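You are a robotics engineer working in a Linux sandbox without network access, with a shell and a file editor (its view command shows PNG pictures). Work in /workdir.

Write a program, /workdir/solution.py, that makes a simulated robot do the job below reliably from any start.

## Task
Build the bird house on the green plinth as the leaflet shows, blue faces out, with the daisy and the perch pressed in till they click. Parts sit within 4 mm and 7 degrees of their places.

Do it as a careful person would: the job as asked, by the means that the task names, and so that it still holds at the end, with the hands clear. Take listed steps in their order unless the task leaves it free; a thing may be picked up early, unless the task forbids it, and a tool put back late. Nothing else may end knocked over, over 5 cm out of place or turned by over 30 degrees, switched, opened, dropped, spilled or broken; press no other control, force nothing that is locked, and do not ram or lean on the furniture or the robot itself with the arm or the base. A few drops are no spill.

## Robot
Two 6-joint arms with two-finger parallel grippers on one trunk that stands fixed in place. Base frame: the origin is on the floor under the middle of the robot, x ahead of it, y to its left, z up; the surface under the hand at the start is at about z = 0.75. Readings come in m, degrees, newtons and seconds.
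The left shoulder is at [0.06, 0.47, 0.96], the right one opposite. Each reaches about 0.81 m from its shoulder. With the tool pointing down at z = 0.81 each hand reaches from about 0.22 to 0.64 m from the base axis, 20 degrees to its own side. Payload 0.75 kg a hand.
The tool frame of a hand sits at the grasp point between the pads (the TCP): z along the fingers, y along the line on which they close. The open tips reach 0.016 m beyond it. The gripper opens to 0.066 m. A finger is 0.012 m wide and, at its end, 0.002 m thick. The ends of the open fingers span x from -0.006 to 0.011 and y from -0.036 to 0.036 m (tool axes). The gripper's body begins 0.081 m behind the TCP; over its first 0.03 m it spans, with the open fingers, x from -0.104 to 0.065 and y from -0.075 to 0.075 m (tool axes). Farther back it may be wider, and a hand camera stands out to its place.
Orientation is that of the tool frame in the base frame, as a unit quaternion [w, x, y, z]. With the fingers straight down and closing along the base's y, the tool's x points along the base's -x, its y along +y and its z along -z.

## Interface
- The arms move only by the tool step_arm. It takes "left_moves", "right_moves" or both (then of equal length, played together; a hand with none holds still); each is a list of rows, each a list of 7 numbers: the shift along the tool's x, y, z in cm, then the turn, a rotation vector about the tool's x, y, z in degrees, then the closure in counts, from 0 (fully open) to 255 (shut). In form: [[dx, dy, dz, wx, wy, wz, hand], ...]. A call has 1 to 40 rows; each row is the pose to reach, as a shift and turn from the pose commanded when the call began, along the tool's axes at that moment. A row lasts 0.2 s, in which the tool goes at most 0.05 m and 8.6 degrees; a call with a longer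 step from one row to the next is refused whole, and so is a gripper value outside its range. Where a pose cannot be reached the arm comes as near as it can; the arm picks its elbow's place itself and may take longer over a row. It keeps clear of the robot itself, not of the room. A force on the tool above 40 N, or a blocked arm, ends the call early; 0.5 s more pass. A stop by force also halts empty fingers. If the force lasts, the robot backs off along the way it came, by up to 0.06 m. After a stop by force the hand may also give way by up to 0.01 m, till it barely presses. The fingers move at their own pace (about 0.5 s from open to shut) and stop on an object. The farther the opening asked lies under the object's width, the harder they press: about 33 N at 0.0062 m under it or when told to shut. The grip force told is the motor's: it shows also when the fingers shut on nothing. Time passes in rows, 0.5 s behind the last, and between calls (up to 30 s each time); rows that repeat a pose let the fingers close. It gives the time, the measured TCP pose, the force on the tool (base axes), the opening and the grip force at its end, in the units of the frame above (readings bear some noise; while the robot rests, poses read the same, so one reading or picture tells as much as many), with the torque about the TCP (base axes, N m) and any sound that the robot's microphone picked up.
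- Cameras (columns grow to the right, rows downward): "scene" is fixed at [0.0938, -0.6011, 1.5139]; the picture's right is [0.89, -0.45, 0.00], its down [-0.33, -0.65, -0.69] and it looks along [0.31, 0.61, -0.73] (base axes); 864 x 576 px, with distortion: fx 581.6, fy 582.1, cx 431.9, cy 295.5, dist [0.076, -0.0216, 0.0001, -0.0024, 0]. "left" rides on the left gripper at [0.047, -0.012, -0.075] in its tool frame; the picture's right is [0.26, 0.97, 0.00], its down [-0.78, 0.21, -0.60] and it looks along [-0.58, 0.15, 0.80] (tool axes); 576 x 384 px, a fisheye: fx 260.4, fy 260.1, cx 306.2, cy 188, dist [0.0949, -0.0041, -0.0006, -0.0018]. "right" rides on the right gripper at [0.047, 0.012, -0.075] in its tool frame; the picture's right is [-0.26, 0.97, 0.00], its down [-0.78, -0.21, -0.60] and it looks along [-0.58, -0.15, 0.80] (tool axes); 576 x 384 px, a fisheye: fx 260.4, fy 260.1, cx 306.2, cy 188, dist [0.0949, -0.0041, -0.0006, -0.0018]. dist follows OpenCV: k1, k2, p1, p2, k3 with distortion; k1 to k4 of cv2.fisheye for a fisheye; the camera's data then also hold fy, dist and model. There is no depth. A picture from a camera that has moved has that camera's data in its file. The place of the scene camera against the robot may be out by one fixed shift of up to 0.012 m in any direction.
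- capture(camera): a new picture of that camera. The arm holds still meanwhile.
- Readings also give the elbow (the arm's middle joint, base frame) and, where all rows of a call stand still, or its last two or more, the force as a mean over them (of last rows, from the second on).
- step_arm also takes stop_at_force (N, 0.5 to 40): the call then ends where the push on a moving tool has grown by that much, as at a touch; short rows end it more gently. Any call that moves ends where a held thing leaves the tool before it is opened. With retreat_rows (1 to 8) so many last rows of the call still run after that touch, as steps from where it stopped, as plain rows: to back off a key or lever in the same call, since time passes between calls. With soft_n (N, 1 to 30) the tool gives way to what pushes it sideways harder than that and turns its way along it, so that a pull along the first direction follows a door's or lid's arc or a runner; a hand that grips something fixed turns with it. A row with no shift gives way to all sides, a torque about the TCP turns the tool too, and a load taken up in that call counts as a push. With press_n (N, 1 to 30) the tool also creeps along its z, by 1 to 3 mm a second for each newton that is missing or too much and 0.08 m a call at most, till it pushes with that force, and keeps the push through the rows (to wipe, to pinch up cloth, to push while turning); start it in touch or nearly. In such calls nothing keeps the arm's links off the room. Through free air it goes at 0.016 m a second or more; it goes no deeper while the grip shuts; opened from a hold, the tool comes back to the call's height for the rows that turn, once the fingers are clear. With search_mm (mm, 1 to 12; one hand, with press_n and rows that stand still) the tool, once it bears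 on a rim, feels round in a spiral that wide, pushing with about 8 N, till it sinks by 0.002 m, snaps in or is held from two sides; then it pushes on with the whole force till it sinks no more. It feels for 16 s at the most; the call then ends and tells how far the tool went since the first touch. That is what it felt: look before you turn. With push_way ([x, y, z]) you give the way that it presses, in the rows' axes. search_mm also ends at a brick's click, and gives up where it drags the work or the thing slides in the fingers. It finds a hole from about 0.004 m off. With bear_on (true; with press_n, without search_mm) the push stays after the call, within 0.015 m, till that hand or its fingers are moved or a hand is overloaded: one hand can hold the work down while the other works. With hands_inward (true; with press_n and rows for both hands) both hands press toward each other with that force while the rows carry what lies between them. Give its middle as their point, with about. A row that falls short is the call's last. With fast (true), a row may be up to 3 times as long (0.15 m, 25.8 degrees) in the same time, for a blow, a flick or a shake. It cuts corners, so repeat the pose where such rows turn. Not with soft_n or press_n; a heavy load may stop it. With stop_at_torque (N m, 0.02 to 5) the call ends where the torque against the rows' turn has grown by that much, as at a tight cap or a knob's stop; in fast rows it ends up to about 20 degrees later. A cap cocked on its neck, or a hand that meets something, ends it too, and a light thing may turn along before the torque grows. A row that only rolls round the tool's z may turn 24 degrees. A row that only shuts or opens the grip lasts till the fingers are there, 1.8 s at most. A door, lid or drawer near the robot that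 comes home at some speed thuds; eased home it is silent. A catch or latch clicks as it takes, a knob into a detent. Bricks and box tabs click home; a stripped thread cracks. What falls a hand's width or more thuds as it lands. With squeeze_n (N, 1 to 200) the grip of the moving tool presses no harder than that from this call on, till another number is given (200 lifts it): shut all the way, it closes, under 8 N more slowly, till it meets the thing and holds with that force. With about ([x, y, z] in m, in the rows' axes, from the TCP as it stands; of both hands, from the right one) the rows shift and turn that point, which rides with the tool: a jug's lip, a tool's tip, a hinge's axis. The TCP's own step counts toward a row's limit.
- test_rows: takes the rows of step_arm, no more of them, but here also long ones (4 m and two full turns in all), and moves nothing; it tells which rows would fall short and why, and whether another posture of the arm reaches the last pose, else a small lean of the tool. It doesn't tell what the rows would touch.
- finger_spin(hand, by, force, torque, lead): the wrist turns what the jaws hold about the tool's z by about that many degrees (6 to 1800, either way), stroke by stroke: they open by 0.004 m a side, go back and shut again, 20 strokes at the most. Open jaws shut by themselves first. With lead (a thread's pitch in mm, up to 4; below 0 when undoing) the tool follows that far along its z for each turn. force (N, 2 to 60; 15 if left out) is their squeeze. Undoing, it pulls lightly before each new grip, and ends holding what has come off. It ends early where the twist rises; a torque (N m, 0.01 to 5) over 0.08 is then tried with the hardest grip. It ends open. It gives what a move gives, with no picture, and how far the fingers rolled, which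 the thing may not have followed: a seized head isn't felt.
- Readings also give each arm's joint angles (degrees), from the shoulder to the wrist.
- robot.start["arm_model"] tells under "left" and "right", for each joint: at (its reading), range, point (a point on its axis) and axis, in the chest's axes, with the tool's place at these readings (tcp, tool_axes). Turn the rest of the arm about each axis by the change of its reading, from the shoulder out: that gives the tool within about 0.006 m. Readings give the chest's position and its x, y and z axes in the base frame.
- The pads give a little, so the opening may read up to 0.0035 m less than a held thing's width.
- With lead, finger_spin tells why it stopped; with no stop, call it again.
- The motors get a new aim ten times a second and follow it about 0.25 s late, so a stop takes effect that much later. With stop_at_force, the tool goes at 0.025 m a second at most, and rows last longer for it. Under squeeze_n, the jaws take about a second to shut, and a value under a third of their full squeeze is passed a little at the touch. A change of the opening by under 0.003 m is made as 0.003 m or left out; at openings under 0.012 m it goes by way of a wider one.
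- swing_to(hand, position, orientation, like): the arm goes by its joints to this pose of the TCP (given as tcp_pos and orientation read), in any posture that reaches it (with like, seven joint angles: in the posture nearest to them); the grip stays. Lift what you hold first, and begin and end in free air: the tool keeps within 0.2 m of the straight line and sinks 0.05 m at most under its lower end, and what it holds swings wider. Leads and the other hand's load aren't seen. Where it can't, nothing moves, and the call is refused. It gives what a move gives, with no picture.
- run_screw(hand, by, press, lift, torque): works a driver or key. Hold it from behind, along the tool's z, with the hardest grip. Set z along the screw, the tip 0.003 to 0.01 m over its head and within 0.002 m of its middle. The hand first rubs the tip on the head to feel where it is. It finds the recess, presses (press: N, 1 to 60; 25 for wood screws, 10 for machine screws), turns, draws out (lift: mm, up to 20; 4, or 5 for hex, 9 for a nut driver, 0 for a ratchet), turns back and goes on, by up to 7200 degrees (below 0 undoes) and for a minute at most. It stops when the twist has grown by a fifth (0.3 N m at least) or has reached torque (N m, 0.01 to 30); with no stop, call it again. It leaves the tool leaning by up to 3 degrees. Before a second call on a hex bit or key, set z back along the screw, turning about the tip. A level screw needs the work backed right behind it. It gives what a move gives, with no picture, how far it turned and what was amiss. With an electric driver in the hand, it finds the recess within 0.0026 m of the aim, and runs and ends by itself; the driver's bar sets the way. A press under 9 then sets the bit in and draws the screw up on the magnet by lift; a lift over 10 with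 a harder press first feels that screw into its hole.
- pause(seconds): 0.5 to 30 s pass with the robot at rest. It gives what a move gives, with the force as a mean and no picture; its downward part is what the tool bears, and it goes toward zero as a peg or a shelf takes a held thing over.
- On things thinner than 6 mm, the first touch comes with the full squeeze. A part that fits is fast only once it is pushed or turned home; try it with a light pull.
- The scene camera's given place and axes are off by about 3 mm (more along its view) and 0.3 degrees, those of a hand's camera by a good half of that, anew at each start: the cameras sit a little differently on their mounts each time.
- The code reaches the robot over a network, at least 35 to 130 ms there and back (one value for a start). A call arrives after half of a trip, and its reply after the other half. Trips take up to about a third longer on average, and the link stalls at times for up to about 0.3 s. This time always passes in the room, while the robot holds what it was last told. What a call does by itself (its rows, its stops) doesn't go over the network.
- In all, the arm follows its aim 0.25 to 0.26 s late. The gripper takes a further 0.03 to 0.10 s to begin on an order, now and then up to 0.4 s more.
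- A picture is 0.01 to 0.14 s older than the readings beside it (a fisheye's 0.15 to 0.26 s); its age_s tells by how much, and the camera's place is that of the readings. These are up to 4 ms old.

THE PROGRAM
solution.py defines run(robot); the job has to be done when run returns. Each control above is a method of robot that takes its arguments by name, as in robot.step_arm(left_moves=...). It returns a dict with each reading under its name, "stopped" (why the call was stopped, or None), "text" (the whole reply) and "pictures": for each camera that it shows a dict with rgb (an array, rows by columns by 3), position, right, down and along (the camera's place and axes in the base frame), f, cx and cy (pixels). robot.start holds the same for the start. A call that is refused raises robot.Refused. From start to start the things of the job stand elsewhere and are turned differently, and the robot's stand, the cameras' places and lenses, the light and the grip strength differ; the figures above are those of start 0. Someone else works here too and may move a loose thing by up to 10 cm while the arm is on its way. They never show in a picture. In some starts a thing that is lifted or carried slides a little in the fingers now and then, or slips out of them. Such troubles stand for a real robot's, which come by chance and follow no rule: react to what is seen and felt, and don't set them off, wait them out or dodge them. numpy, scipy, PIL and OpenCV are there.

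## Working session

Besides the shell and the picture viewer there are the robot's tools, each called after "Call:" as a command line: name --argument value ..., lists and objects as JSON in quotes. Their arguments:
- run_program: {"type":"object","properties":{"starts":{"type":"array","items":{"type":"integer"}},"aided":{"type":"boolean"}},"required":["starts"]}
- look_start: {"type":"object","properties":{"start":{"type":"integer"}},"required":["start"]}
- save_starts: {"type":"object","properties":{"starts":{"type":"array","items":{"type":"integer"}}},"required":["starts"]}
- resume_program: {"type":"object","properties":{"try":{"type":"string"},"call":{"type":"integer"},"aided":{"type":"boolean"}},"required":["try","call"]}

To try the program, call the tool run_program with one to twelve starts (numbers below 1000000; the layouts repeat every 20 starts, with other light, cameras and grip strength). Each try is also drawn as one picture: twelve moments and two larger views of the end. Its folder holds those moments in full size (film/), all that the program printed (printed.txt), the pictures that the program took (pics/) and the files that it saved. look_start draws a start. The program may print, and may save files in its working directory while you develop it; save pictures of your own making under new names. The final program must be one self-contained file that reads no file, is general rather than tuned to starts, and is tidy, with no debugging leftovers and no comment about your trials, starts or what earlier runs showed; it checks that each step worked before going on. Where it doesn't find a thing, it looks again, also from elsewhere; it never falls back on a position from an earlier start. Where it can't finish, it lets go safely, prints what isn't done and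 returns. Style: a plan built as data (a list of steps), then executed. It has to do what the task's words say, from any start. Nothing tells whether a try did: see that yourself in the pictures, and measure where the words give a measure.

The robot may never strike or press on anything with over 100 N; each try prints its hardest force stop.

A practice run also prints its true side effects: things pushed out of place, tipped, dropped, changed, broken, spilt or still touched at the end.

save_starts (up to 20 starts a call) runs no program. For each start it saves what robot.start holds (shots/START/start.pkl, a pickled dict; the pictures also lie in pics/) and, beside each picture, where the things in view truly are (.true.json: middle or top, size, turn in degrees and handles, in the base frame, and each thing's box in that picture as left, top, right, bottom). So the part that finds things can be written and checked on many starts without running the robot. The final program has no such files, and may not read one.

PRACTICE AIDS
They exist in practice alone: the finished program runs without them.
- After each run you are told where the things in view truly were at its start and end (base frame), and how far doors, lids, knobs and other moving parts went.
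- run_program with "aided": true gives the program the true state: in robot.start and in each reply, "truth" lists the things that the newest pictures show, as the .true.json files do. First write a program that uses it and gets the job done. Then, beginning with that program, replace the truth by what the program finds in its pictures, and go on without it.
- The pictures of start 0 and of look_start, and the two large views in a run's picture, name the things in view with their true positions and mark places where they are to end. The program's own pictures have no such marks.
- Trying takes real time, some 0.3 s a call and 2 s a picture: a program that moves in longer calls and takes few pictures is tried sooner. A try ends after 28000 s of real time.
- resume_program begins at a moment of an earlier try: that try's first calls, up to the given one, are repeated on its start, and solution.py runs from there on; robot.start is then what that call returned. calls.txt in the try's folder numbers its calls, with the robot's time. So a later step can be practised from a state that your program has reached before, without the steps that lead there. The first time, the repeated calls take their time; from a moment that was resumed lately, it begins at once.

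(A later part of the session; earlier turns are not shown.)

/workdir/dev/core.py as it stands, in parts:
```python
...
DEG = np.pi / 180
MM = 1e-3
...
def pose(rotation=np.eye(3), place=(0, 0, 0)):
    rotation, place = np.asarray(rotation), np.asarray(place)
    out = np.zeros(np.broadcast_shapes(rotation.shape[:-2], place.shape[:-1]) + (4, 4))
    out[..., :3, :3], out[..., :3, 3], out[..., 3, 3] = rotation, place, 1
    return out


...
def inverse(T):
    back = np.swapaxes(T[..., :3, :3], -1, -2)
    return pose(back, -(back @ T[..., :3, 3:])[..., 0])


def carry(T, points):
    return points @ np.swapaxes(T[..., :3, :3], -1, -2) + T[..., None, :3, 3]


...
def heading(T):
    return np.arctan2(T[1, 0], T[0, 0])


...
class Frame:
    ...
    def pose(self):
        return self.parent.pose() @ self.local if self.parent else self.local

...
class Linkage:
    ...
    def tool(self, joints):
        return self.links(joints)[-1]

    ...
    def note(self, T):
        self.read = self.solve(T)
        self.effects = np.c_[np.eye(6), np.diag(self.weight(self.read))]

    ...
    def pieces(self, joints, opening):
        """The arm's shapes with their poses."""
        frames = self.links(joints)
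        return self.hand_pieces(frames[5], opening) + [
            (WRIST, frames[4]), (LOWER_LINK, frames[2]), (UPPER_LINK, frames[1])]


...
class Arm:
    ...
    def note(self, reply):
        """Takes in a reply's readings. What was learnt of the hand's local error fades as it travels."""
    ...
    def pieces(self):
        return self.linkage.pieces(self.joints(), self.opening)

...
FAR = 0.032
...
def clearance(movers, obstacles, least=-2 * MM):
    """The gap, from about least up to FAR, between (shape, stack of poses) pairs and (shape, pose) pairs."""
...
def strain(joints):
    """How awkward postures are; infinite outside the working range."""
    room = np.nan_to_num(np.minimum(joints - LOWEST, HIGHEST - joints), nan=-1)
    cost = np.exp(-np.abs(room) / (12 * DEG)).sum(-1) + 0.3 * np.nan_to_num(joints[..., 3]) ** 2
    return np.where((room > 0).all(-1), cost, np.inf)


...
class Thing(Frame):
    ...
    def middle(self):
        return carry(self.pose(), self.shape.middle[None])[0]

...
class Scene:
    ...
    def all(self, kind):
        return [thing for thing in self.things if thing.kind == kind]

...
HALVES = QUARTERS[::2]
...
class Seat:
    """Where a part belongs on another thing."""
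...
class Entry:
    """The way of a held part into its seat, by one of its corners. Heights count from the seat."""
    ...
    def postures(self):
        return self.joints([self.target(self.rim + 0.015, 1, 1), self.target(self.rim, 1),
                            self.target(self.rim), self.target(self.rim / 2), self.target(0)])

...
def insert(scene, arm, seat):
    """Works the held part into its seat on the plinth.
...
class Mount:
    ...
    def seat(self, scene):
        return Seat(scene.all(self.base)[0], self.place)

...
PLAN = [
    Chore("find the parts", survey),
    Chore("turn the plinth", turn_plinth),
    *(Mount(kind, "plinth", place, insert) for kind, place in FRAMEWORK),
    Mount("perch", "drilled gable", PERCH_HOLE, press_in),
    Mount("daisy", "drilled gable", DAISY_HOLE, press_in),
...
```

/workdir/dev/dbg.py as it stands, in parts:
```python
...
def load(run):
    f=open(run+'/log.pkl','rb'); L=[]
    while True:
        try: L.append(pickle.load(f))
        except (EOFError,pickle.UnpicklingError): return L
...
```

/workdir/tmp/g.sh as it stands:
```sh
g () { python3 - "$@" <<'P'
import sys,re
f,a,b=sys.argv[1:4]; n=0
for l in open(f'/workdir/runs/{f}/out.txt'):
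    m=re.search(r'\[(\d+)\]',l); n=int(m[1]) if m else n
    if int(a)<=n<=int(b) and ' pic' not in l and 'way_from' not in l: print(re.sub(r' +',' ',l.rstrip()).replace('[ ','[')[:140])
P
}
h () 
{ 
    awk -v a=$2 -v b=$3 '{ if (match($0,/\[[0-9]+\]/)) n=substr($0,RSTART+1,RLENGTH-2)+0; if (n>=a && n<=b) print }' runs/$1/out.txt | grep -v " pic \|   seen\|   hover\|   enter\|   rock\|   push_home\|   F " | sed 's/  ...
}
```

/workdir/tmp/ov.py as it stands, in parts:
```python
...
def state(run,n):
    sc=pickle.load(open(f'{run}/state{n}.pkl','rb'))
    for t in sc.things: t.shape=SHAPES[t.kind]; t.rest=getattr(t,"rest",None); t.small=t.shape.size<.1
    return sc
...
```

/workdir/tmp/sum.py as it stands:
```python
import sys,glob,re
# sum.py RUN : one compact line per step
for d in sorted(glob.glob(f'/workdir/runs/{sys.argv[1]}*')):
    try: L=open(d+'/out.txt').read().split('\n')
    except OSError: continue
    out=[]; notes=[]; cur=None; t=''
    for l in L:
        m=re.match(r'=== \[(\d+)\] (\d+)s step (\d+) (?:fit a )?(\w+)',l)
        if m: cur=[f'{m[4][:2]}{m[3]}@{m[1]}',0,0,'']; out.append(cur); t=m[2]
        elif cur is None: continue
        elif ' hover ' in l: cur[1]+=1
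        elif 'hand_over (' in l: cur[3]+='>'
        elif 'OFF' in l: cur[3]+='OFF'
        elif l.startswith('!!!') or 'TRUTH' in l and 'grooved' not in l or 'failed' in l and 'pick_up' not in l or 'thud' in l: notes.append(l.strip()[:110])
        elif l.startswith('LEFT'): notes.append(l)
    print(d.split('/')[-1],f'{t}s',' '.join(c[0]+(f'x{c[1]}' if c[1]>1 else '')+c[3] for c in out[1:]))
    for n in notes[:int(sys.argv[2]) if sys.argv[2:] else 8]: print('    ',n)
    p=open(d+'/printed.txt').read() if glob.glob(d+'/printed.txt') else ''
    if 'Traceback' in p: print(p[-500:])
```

```bash
cd /workdir && . tmp/g.sh; python tmp/sum.py 058 | cut -c1-200 | grep -v "^ .*post\|wall\|gable" | head -40; grep "best_stand\|stroke" runs/058_start175/out.txt; g 058_start175 540 640 | cut -c1-150
```

```text
058_start175 889s tu1@89 po2@126 po3@169 po4@216 po5@263 wa6@307 wa7@357> pl8@428 dr9@485 pe10@543x2
     [619] TRUTH bird house plinth [426.  80. 780.] -47.0 12
058_start179 1314s tu1@87 po2@118 po3@161 po4@209 po5@252 wa6@295 wa7@345 pl8@394 dr9@447 pe10@498x2 pe10@578x2>> da11@676x2 fe12@750x2 fe13@810 ro14@851
     !!! [578] 938s the perch cannot be tilted over its place
     LEFT []
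058_start183 1254s tu1@89 po2@172 po3@211 po4@254 po5@300 wa6@349 wa7@400 pl8@455 dr9@507 pe10@560x2 da11@635x2 fe12@705 fe13@752 ro14@796
     LEFT []
058_start184 2s fi0@3 fi0@3 fi0@3 fi0@3 fi0@3
     !!! [3] 2s Traceback (most recent call last):
     !!! [3] 2s Traceback (most recent call last):
     !!! [3] 2s Traceback (most recent call last):
     !!! [3] 2s Traceback (most recent call last):
     !!! [3] 2s Traceback (most recent call last):
058_start197 1296s tu1@87 po2@126 po3@168 po4@212 po5@257 wa6@298 wa7@348 pl8@403 dr9@458 pe10@517x2>> da11@621x3 fe12@709 fe13@759 ro14@804
     LEFT []
058_start198 1372s tu1@86 po2@135 po3@179 po4@221 po5@265> wa6@329 wa7@382> pl8@450 dr9@505 pe10@559x2 da11@633x2 fe12@710 fe13@757 fe13@787 fe13@800 fe13@813>> ro14@897
     !!! [787] 1234s the right arm was held up: stopped in row 5 (right hand): the force on the tool passed its lim
     !!! [800] 1248s the right arm was held up: stopped in row 4 (right hand): the force on the tool passed its lim
     !!! [813] 1263s the right arm was held up: stopped in row 5 (right hand): the force on the tool passed its lim
     LEFT []
  [89] 335s best_stand (72s) [0.41 0.07] -49
  [89] 338s stroke (1s) right 10deg@[ 78. -35.  27.]w34 [0.4  0.05] -90 -> [0.42 0.07] -49
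[543] seen [-0.4 0.5 -94.3][-0.3 -0.1 -0. ] slip [-0.4 0.4 0.7][-0.3 -0.1 -0. ] plinth [0.1 0.2 -0.1]
 final 1.3mm 0.3deg
=== [543] 889s step 10 fit a perch to the drilled gable cpu 172
[563] seen slip [0.2 0. -0.6][0. 0.2 0.1] plinth [0.3 -0.1 -0. ] [-0.51 0.45 1.22]mm [-0.17 -0.24 -0.36]deg
[567] seen slip [-0.1 -0. 0.1][0. -0.1 0. ] plinth [-0.1 0.1 0. ] [-0.46 0.34 1.29]mm [-0.1 -0.31 -0.31]deg
[568] hover [1.01 0.99] [-2.8 -3.2 4.8][-9. 9.3 0.2]
 steady plain gable 0deg@[-22. 0. 112.]w6
[585] seen [-1.8 -1.6 4. ][-9.1 8.8 -0. ] slip [-0. -0. 0.1][-0. -0. -0.] plinth [0.2 0. 0. ] [-0.46 0.67 1.28]mm [0.03 -0.31 0.12]deg
[589] hover [1.01 0.99] [-3.3 -2.4 4.2][-8.8 9.3 -0.1]
[596] >>> heard: snap
[597] enter [2. 4.1 -6. ][0.2 -0.1 -0.1]
[599] F 6 [2.1 4.2 -6.3][0.3 -0.1 -0.1] [4. -1. 14.] [21. 12. -2.] [809.2 454.7 -417.6]
[601] F 9 [1.9 4. -6.7][0. 0.1 -0.2] [5. -0. 19.] [21. 11. -5.] [809.1 454.8 -417.6]
[603] F 12 [1.4 3.8 -7.4][-0.1 0.1 -0.1] [6. 0. 26.] [20. 12. -7.] [809. 454.7 -417.8]
[605] F 15 [1.1 3.5 -7.9][-0.4 0. 0.3] [8. -0. 30.] [21. 12. -9.] [809. 454.7 -417.8]
[607] F 18 [0.6 3.3 -8.3][-0.5 0. 0.4] [7. 1. 31.] [18. 12. -10.] [808.9 454.8 -417.8]
[609] F 21 [0.4 3.1 -8.5][-0.7 0.2 0.6] [4. -0. 33.] [9. 15. -10.] [808.9 454.8 -417.7]
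[611] F 24 [0.3 3. -8.8][-0.7 0.2 0.6] [3. -1. 31.] [15. 13. -13.] [808.7 455. -417.1]
[613] F 27 [0.3 3.2 -9.4][-0.6 0.4 0.7] [3. 0. 33.] [11. 16. -12.] [808.7 455. -416.9]
[615] >>> right hand out of reach, approached as far as the arm can: row 1 (row 1: the arm would meet the other arm; short by 0.005 m and 0.
 [619] TRUTH bird house plinth [426. 80. 780.] -47.0 12
 [619] TRUTH grooved post [497. 79. 843.] 133.0 15
 [619] TRUTH grooved post [429. 153. 843.] -137.0 14
 [619] TRUTH plain gable [453. 110. 883.] 132.0 75
 [620] TRUTH side wall [462. 43. 845.] 44.0 90
 [622] TRUTH grooved post [487. 58. 844.] 132.0 15
 [622] TRUTH grooved post [420. 133. 843.] -138.0 15
 [622] TRUTH side wall [382. 98. 843.] -137.0 92
 [622] TRUTH side wall [449. 22. 843.] 43.0 90
 [622] TRUTH drilled gable [376. 20. 866.] -48.0 104
 [622] TRUTH plain gable [443. 90. 884.] 131.0 75
!!! [625] 1021s the drilled gable is not where it was
 [625] 1021s recover
 [626] TRUTH plain gable [443. 92. 873.] 140.0 88
[626] >>> stopped in row 3 (right hand): the force on the tool passed its limit at 40 N (the readings are from after the stop); the commande
 [628] 1032s is_there failed: the right arm was held up: stopped in row 3 (right hand): the force on the tool passed its limit at 40 N (the 
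!!! [628] 1032s recovering the right arm was held up: stopped in row 3 (right hand): the force on the tool passed its limit at 40 N (the rea
 [628] 1032s recover
 [629] TRUTH bird house plinth [431. 15. 763.] -23.0 0
 [629] TRUTH grooved post [465. -38. 814.] 67.0 2
 [629] TRUTH grooved post [370. 4. 814.] -24.0 2
 [629] TRUTH grooved post [411. 95. 814.] -114.0 1
 [629] TRUTH side wall [389. 49. 824.] -114.0 92
 [629] TRUTH side wall [484. 8. 824.] 67.0 92
 [629] TRUTH drilled gable [419. -18. 877.] -22.0 89
 [629] TRUTH pitched roof [370. -182. 809.] -89.0 0
 [629] TRUTH perch peg [455. -98. 764.] 79.0 81
 [629] TRUTH parts board [352. -243. 761.] -89.0 0
[629] >>> heard: pop
[629] >>> stopped in row 5 (right hand): the held thing left the tool; the commanded pose is now the measured one
 [631] 1036s is_there failed: the right arm was held up: stopped in row 5 (right hand): the held thing left the tool; the commanded pose is 
!!! [631] 1036s recovering the right arm was held up: stopped in row 5 (right hand): the held thing left the tool; the commanded pose is now
```

```bash
cd /workdir && . tmp/g.sh; python - <<'E'
import sys; sys.path.insert(0,'dev')
from dbg import *
L=load('runs/058_start175')
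for i in range(612,627):
    n,kw,r=L[i]
    if 'left_tcp_pos' not in r: print(i,n); continue
    pl=[t for t in r.get('truth') or [] if t['name'].endswith('plinth')]
    print(i,n,[ (k[0],len(v),v[-1][-1]) if 'moves' in k else (v if k=='hand' else np.round(v,3).tolist()) for k,v in kw.items() if k in('hand','position') or 'moves' in k],'L',r['left_tcp_pos'],r['left_width'],r['left_ft_force'],'R',r['right_tcp_pos'],r['right_width'],r['right_ft_force'],pl and pl[0]['centre'],round(r['clock'],1))
print(L[615][2]['text'][:700]); print(L[616][2]['text'][:300])
print(L[0][2]['arm_model']['left']['range'])
E
g 058_start198 757 830 | cut -c1-150; grep "way_from" runs/058_start198/out.txt | tail -14
```

```text
612 step_arm [('l', 4, 255)] L [0.4738, 0.0912, 0.8952] 0.005 [6.4, 10.3, 19.0] R [0.3659, 0.0289, 0.814] 0.0094 [-20.8, -22.7, 2.4] [0.413, 0.07, 0.763] 1164.9
613 step_arm [('r', 4, 255)] L [0.4738, 0.0911, 0.8952] 0.005 [6.9, 11.0, 18.8] R [0.3663, 0.0292, 0.8142] 0.0094 [-23.4, -23.1, 2.2] [0.413, 0.07, 0.763] 1166.3
614 step_arm [('l', 4, 255)] L [0.4737, 0.091, 0.8952] 0.005 [6.9, 13.0, 19.9] R [0.3667, 0.0292, 0.8144] 0.0094 [-22.9, -23.2, 2.2] [0.413, 0.07, 0.763] 1167.9
615 step_arm [('r', 4, 255)] L [0.4737, 0.0909, 0.8952] 0.005 [6.7, 12.7, 19.2] R [0.3669, 0.0292, 0.8144] 0.0094 [-22.6, -22.7, 2.1] [0.413, 0.07, 0.763] 1168.7
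616 step_arm [('r', 2, 255)] L [0.4737, 0.0909, 0.8951] 0.005 [7.2, 11.6, 19.9] R [0.3671, 0.0294, 0.8144] 0.0094 [-23.1, -22.7, 2.0] [0.413, 0.07, 0.763] 1170.0
617 step_arm [('l', 2, 255)] L [0.4737, 0.0908, 0.8951] 0.005 [6.6, 13.9, 19.4] R [0.3672, 0.0294, 0.8144] 0.0094 [-22.7, -22.0, 1.9] [0.413, 0.07, 0.763] 1171.0
618 step_arm [('l', 4, 178)] L [0.4679, 0.0898, 0.8805] 0.0223 [11.1, 8.6, 7.9] R [0.3706, 0.0297, 0.8157] 0.0094 [-20.5, -19.9, 0.5] [0.417, 0.072, 0.763] 1172.6
619 step_arm [('l', 10, 178)] L [0.4592, 0.0861, 0.91] 0.0216 [3.1, 12.3, -2.3] R [0.3767, 0.0315, 0.8199] 0.0097 [-15.7, -12.4, 2.9] [0.426, 0.08, 0.78] 1175.3
620 step_arm [('r', 2, 255)] L [0.4598, 0.0856, 0.9122] 0.022 [10.4, 8.1, 2.9] R [0.3793, 0.0318, 0.8208] 0.0097 [-18.1, -17.8, -2.4] [0.429, 0.082, 0.782] 1176.3
621 step_arm [('r', 4, 181)] L [0.4579, 0.0835, 0.9121] 0.022 [15.8, 1.0, 3.3] R [0.3843, 0.0342, 0.8253] 0.0198 [-15.0, -13.1, -2.4] [0.427, 0.079, 0.781] 1177.9
622 step_arm [('r', 8, 181)] L [0.4453, 0.0704, 0.9121] 0.0209 [8.2, 1.6, 1.7] R [0.3751, 0.0146, 0.8235] 0.0202 [4.7, 21.3, -19.3] [0.417, 0.06, 0.78] 1180.2
623 pause [] L [0.4449, 0.0704, 0.9121] 0.0212 [8.8, 1.4, 2.8] R [0.3749, 0.0144, 0.824] 0.0202 [3.8, 20.6, -20.8] [0.416, 0.06, 0.78] 1181.8
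624 capture
625 capture
626 step_arm [('r', 14, 181)] L [0.4503, 0.0762, 0.9125] 0.0202 [-0.9, 3.5, -0.4] R [0.3743, -0.0028, 0.8153] 0.0194 [-2.5, -4.0, 0.3] [0.402, 0.045, 0.763] 1190.5
clock: 1168.7
left_tcp_pos: [0.4737, 0.0909, 0.8952]
left_orientation: [0.007, 0.388, 0.922, -0.018]
left_ft_force: [6.7, 12.7, 19.2]
left_ft_torque: [0.32, -0.3, -0.04]
left_width: 0.005
left_grip_force: 33.1
left_joint angles: [41.9, 46.2, 0.0, 49.5, 1.7, 82.9, -4.0]
left_elbow: [0.2521, 0.2981, 1.1247]
right_tcp_pos: [0.3669, 0.0292, 0.8144]
right_orientation: [0.339, -0.36, 0.869, -0.007]
right_ft_force: [-22.6, -22.7, 2.1]
right_ft_torque: [-0.13, 0.3, -0.12]
right_width: 0.0094
right_grip_force: 33.0
right_joint angles: [67.4, 42.3, 0.0, 83.0, -50.9, 36.3, 59.8]
right_elbow: [0.1538, -0.2431, 1.142]
right hand out of reach, approached as far as the arm can: row 1 (row 1: the arm would 
clock: 1170.0
left_tcp_pos: [0.4737, 0.0909, 0.8951]
left_orientation: [0.008, 0.388, 0.921, -0.018]
left_ft_force: [7.2, 11.6, 19.9]
left_mean force: [7.03, 12.97, 19.22]
left_ft_torque: [0.3, -0.32, -0.02]
left_width: 0.005
left_grip_force: 33.2
left_joint angles: [41.9, 46.2, 0.0, 49.5, 1.7, 82.9
[[-175.0, 175.0], [-104.0, 70.0], [0.0, 0.0], [2.0, 178.0], [-175.0, 175.0], [-105.0, 126.0], [-175.0, 175.0]]
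[757] seen [-0.4 -0.2 -19.5][0.2 0. 0. ] slip [-0.5 -0.2 0.7][0.2 0. 0. ] plinth [-0.1 -0.1 -0. ]
 final 0.7mm 0.2deg
=== [757] 1198s step 13 fit a fence to the plinth cpu 214
[778] seen slip [0.2 0.1 -0.3][0.1 -0.3 0.1] plinth [-0.1 0.1 0.1]
[783] hover [1 1] [-3.7 -3.4 8.2][-12.3 5.7 0.6]
[785] >>> stopped in row 5 (right hand): the force on the tool passed its limit at 47 N (the readings are from after the stop); the commande
!!! [787] 1234s the right arm was held up: stopped in row 5 (right hand): the force on the tool passed its limit at 47 N (the readings are f
 [787] 1234s recover
=== [787] 1234s step 13 fit a fence to the plinth cpu 219
[792] seen [-7. -7.5 12.4][-13.8 5.7 -0.5] slip [0. 0. -0.1][0.1 0. -0. ] plinth [0.1 -0.1 0. ]
[797] hover [1 1] [-4.9 -4.8 8.2][-12.6 5.8 0.7]
[798] >>> stopped in row 4 (right hand): the force on the tool passed its limit at 52 N (the readings are from after the stop); the commande
!!! [800] 1248s the right arm was held up: stopped in row 4 (right hand): the force on the tool passed its limit at 52 N (the readings are f
 [800] 1248s recover
=== [800] 1248s step 13 fit a fence to the plinth cpu 221
[805] seen [-7. -6.3 10.7][-13.2 5.9 -0.1] slip [-0. -0. 0.1][0.1 -0. 0. ] plinth [0.3 -0. -0. ]
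[810] hover [1 1] [-5.4 -4.4 8.5][-12.5 5.8 0.5]
[811] >>> stopped in row 5 (right hand): the force on the tool passed its limit at 49 N (the readings are from after the stop); the commande
!!! [813] 1263s the right arm was held up: stopped in row 5 (right hand): the force on the tool passed its limit at 49 N (the readings are f
 [813] 1263s recover
=== [813] 1263s step 13 fit a fence to the plinth cpu 223
  [575] 932s way_from_hand (0s) 1.9 right 51deg@[-4. -4. 29.]w11 > None
  [633] 1023s way_from_table (0s) 9.0 right 30deg@[ 1.  2. 19.]w49 > None
  [649] 1039s way_from_hand (0s) 6.7 right 30deg@[ 1.  2. 20.]w49 > None
  [710] 1138s way_from_table (0s) 2.3 right 20deg@[ 0. -0. 44.]w60 > None
  [727] 1153s way_from_hand (0s) 1.5 right 20deg@[ 0. -0. 43.]w60 > None
  [757] 1198s way_from_table (0s) 1.8 right 20deg@[-0.  0. 44.]w60 > None
  [771] 1212s way_from_hand (0s) 1.5 right 20deg@[-0. -0. 43.]w60 > None
  [787] 1234s way_from_hand (0s) 5.7 right 20deg@[ 0. -0. 43.]w60 > None
  [800] 1248s way_from_hand (0s) 9.7 right 20deg@[ 0. -0. 43.]w60 > None
  [813] 1264s way_from_hand (1s) 11.3 right 20deg@[ 0. -0. 43.]w60 > 120deg@[-20.   0.  12.]w6
  [833] 1294s way_from_hand (0s) 6.3 left 120deg@[-21.   0.  15.]w6 > 20deg@[-0.  0. 44.]w60
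  [850] 1312s way_from_hand (0s) 1.3 right 20deg@[-0.  0. 45.]w60 > None
  [897] 1372s way_from_table (0s) 0.6 right 15deg@[ 0.  0. 89.]w14 > None
  [914] 1389s way_from_hand (0s) 0.2 right 15deg@[ -0.  -0. 110.]w14 > None
```

```bash
cd /workdir && . tmp/g.sh; g 058_start198 813 897 | cut -c1-130 | grep -v "^ \[\|===" | head -20; cat tmp/q.py | head -20; python - <<'E'
import sys; sys.path.insert(0,'dev'); sys.path.insert(0,'tmp')
from dbg import *
from ov import state
L=load('runs/058_start175'); print(L[615][2]['text'][690:1100])
L=load('runs/058_start198')
for i in range(778,788):
    n,kw,r=L[i]
    if 'left_tcp_pos' not in r: print(i,n); continue
    print(i,n,[k[0] if 'moves' in k else v for k,v in kw.items() if 'moves' in k or k=='hand'],'R',r['right_tcp_pos'],r['right_width'],r['right_ft_force'],r['right_ft_torque'],r['left_ft_force'],r['right_joint angles'])
sc=state('runs/058_start198',800)
arm=sc.arms[1]; seat=PLAN[13].seat(sc)
names=['palm','f1','f2','wrist','lower','upper']
for sides in product((1,-1),repeat=2):
  for sym in HALVES:
    s=Seat(seat.base,seat.local@sym); e=Entry(arm,s,sides); J=e.postures()
    if not np.isfinite(strain(J)).all(): continue
    out=[]
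    for q in J:
        g=[(clearance([(sh,T[None])],[(t.shape,t.pose())],-FAR)[0]*1e3,n,t.kind) for n,(sh,T) in zip(names,arm.linkage.pieces(q,arm.opening)) for t in sc.things if t is not arm.load]
        g+=[(clearance([(arm.load.shape,(arm.linkage.tool(q)@arm.load.local)[None])],[(t.shape,t.pose())],-FAR)[0]*1e3,'load',t.kind) for t in sc.things if t is not arm.load and t.kind!='plinth']
        g=min(g); out.append(f'{g[0]:.1f} {g[1]}-{g[2]}')
    print(sides,out)
E
```

```text
!!! [813] 1263s the right arm was held up: stopped in row 5 (right hand): the force on the tool passed its limit at 49 N (the read
[858] seen [-2.7 -2.2 21. ][-11.7 5.1 0.1] slip [0.2 0.1 -0.2][0.1 -0.1 -0. ] plinth [-0.1 -0.4 -0. ]
[861] hover [1 1] [-6.2 -6.3 10.1][-13.2 5.3 -0.7]
[869] enter [1.2 0.6 -10.4][0.1 -0.3 0.2]
[873] seen [0.5 -0.2 -9.6][-0.7 -0.4 0.3] slip [0.3 0. -0. ][0.1 1. -0. ] plinth [-0.4 0.1 -0.2]
[876] push_home [-0.5 -0.3 -19.4][-0.1 -0.2 -0.1]
[879] seen [-0.3 -2. -19.4][-1.3 -0.2 -0.1] slip [0.3 -0. 0.1][0. 1.2 0. ] plinth [-0.1 -0.1 -0.1]
[885] seen [-0.1 -0.1 -19.3][-0. -0.3 -0.3] slip [0.4 0.2 0.8][0. 0.3 -0.3] plinth [0.1 -0. 0.1]
 final 0.6mm 0.4deg
import sys; sys.path.insert(0,'tmp')
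from ov import *
run=glob.glob('runs/'+sys.argv[1]+'*')[0]; Pm=pics(run); out=[]
for n in map(int,sys.argv[2:]):
    ks=sorted(k for k in Pm if k<=n)[-2:]
    out.append(np.hstack([cv2.imread(Pm[k]) for k in ks])); print(ks,[Pm[k].split('/')[-1] for k in ks])
cv2.imwrite('tmp/a.jpg',np.vstack(out),[1,90])
arm would meet the other arm; short by 0.005 m and 0.0 degrees)
right joints allow a turn about the tool's z of: [0.0, -230.0]
chest position: [-0.0006, -0.0003, 0.9602]
chest axes: [[1.0, 0.0, 0.0005], [0.0, 1.0, 0.0003], [-0.0005, -0.0003, 1.0]]
778 capture
779 step_arm ['r'] R [0.3929, -0.1967, 0.833] 0.0587 [-1.7, -2.2, 8.0] [-1.0, 0.45, -0.1] [-0.8, 5.6, -0.8] [32.7, 16.1, 0.0, 124.1, 56.0, 17.8, 92.0]
780 step_arm ['r'] R [0.3935, -0.1956, 0.8334] 0.0587 [-4.5, -1.1, 8.4] [-1.07, 0.2, -0.37] [-0.6, 4.5, -1.5] [32.8, 16.2, 0.0, 124.1, 56.4, 17.5, 91.4]
781 step_arm ['r'] R [0.3939, -0.1955, 0.833] 0.0587 [-2.4, -0.7, 10.6] [-1.35, 0.54, -0.29] [-2.1, 3.1, -0.2] [32.7, 16.4, 0.0, 123.7, 55.5, 18.0, 92.5]
782 step_arm ['r'] R [0.3934, -0.1952, 0.833] 0.0587 [-1.1, -0.8, 11.5] [-1.79, 0.67, -0.22] [-1.4, 2.3, -0.1] [32.9, 16.3, 0.0, 124.0, 56.2, 17.5, 91.3]
783 step_arm ['r'] R [0.3928, -0.1952, 0.8329] 0.0587 [-2.8, -1.7, 6.3] [-1.03, 0.3, -0.2] [0.1, 2.7, -0.8] [32.9, 16.3, 0.0, 124.0, 55.9, 17.6, 91.5]
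784 step_arm ['r'] R [0.3947, -0.1952, 0.8336] 0.0587 [-8.5, -4.3, 30.0] [-4.0, 1.22, -0.56] [0.9, -4.0, 1.1] [32.8, 16.3, 0.0, 124.0, 57.6, 17.3, 90.1]
785 step_arm ['r'] R [0.3964, -0.1945, 0.8357] 0.0587 [-2.5, -1.3, 6.9] [-1.23, 0.28, -0.4] [-0.4, -3.2, -0.1] [32.5, 16.1, 0.0, 124.0, 59.5, 17.3, 88.6]
786 swing_to ['left'] R [0.3964, -0.1945, 0.8358] 0.0587 [-3.0, -0.2, 5.4] [-0.85, 0.15, -0.35] [-0.5, 3.2, -1.0] [32.5, 16.1, 0.0, 124.0, 59.5, 17.3, 88.6]
787 swing_to ['right'] R [0.3969, -0.1944, 0.8362] 0.0587 [-2.0, -0.7, 6.6] [-1.17, 0.19, -0.28] [-0.1, 2.7, -1.2] [32.5, 16.1, 0.0, 124.0, 60.0, 17.4, 88.3]
(1, 1) ['-4.3 f1-daisy', '-4.5 f1-daisy', '-6.0 f1-daisy', '-5.5 f1-daisy', '-5.6 f1-daisy']
(1, 1) ['13.8 palm-roof', '2.3 palm-roof', '13.2 f2-daisy', '11.4 f2-perch', '5.1 palm-roof']
(1, -1) ['1.7 palm-drilled gable', '-0.2 f1-daisy', '-6.0 f1-daisy', '-5.5 f1-daisy', '-5.6 f1-daisy']
(1, -1) ['2.8 f2-daisy', '-4.6 f2-daisy', '13.2 f2-daisy', '11.4 f2-perch', '5.1 palm-roof']
(-1, 1) ['-5.5 f1-daisy', '-5.4 f1-daisy', '-6.0 f1-daisy', '-5.5 f1-daisy', '-5.6 f1-daisy']
(-1, 1) ['10.0 palm-roof', '-1.1 palm-roof', '13.2 f2-daisy', '11.4 f2-perch', '5.1 palm-roof']
(-1, -1) ['-1.6 f1-daisy', '-2.9 f1-daisy', '-6.0 f1-daisy', '-5.5 f1-daisy', '-5.6 f1-daisy']
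(-1, -1) ['2.9 f2-daisy', '0.0 f2-daisy', '13.2 f2-daisy', '11.4 f2-perch', '5.1 palm-roof']
```

```bash
cd /workdir && python tmp/q.py 058_start198 777 778 791 792 804 805
```

```text
[771, 777] ['826_right.png', '832_left.png']
[777, 778] ['832_left.png', '833_right.png']
[778, 791] ['833_right.png', '846_left.png']
[791, 792] ['846_left.png', '847_right.png']
[792, 804] ['847_right.png', '859_left.png']
[804, 805] ['859_left.png', '860_right.png']
```

View /workdir/tmp/a.jpg

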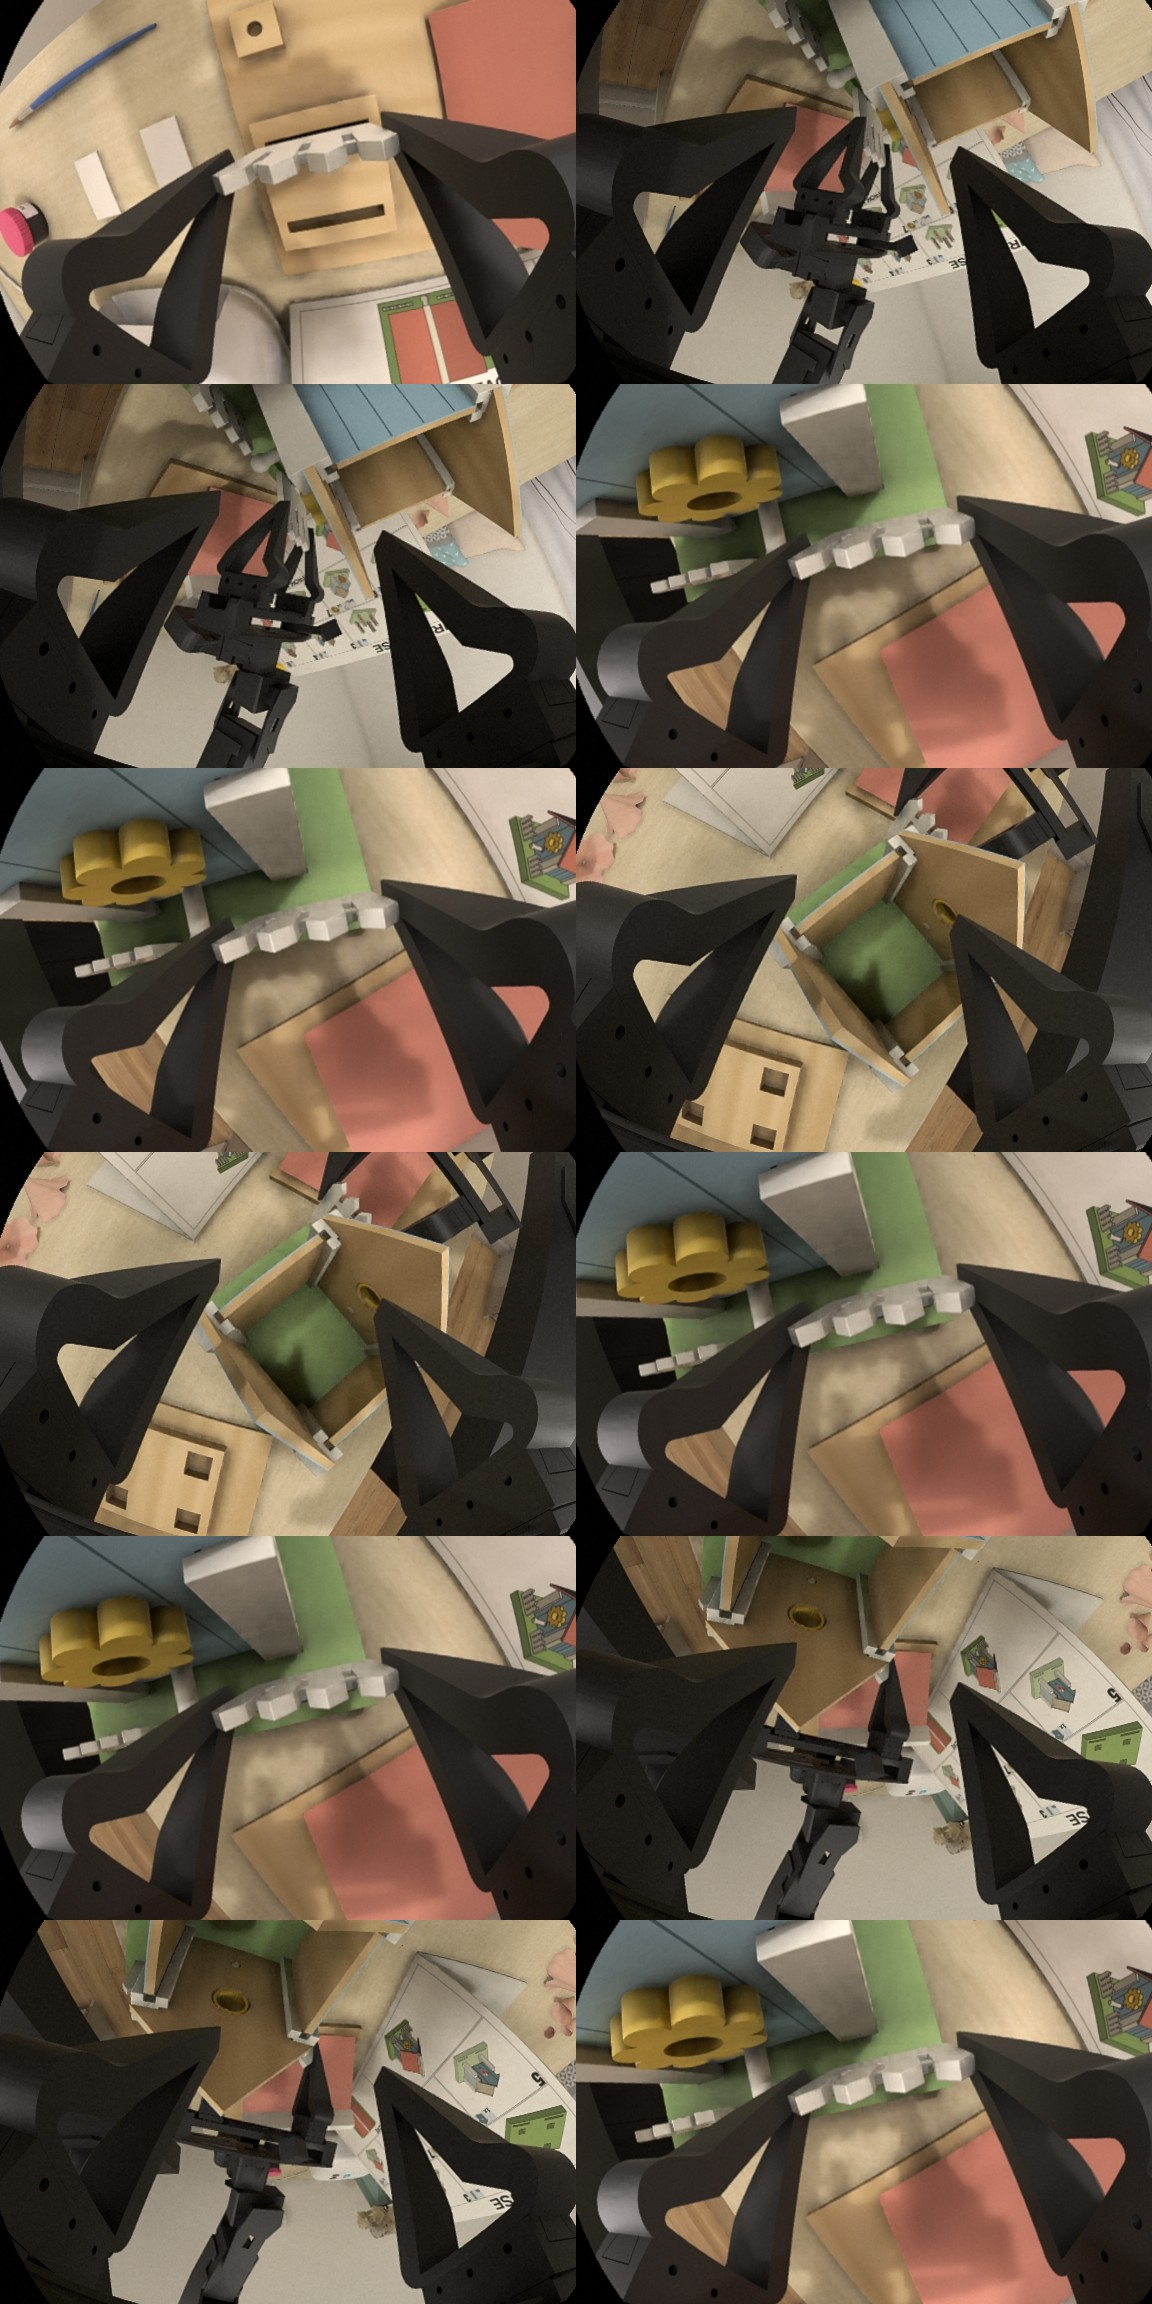

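```bash
cd /workdir && python - <<'E'
import sys; sys.path.insert(0,'dev'); sys.path.insert(0,'tmp')
from dbg import *
from ov import state
L=load('runs/058_start198')
sc=state('runs/058_start198',800)
arm=sc.arms[1]; roof=sc.all('roof')[0]
tr=[t for n,k,r in L for t in r.get('truth') or [] if 'roof' in t['name']]
print('roof est',roof.middle(),heading(roof.pose())/DEG,'true',tr[0]['centre'],tr[0]['yaw'])
pl=sc.all('plinth')[0]; print('plinth est',pl.middle(),[t['centre'] for t in L[790][2]['truth'] if 'plinth' in t['name']])
for i in (779,782,784,797,810,861):
    r=L[i][2]
    arm.note(r); H=arm.hand.pose()
    pts=carry(roof.pose(),np.array([[x,y,100] for y in (-76,76) for x in (-7,7)])*MM)
    pts=pts[np.argsort(pts[:,0])[:2]]
    print(i,'beam end in tool',(carry(inverse(H),pts)*1e3).round(1).tolist(),'gaps',[round(clearance([(sh,T[None])],[(roof.shape,roof.pose())],-FAR)[0]*1e3,1) for sh,T in arm.pieces()],r['right_ft_force'],r['right_ft_torque'],'up in tool',H[2,:3].round(2))
E
```

```text
roof est [ 0.42 -0.33  0.81] 88.26015039240754 true [0.422, -0.327, 0.809] -92.0
plinth est [ 0.37 -0.1   0.76] [[0.37, -0.097, 0.763]]
779 beam end in tool [[-108.2, 8.3, -97.6], [-96.8, 3.7, -90.9]] gaps [np.float64(6.5), np.float64(32.0), np.float64(32.0), np.float64(32.0), np.float64(32.0), np.float64(32.0)] [-1.7, -2.2, 8.0] [-1.0, 0.45, -0.1] up in tool [ 0.53  0.09 -0.84]
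782 beam end in tool [[-109.5, 7.1, -98.6], [-98.0, 2.6, -91.9]] gaps [np.float64(6.5), np.float64(32.0), np.float64(32.0), np.float64(32.0), np.float64(32.0), np.float64(32.0)] [-1.1, -0.8, 11.5] [-1.79, 0.67, -0.22] up in tool [ 0.53  0.1  -0.84]
784 beam end in tool [[-109.6, 6.9, -99.0], [-98.2, 2.3, -92.2]] gaps [np.float64(6.3), np.float64(32.0), np.float64(32.0), np.float64(32.0), np.float64(32.0), np.float64(32.0)] [-8.5, -4.3, 30.0] [-4.0, 1.22, -0.56] up in tool [ 0.54  0.1  -0.84]
797 beam end in tool [[-110.1, 5.9, -99.7], [-98.6, 1.5, -92.9]] gaps [np.float64(6.1), np.float64(32.0), np.float64(32.0), np.float64(32.0), np.float64(32.0), np.float64(32.0)] [-0.8, -0.4, 12.6] [-1.94, 0.67, -0.06] up in tool [ 0.53  0.1  -0.84]
810 beam end in tool [[-110.0, 5.8, -99.1], [-98.6, 1.3, -92.4]] gaps [np.float64(6.5), np.float64(32.0), np.float64(32.0), np.float64(32.0), np.float64(32.0), np.float64(32.0)] [-2.1, -1.9, 13.4] [-1.91, 0.66, -0.04] up in tool [ 0.53  0.1  -0.84]
861 beam end in tool [[-108.9, 7.8, -99.0], [-97.7, 2.9, -92.1]] gaps [np.float64(5.7), np.float64(32.0), np.float64(32.0), np.float64(32.0), np.float64(32.0), np.float64(32.0)] [0.1, 0.1, 5.5] [-1.24, 0.3, -0.12] up in tool [ 0.55  0.09 -0.83]
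```

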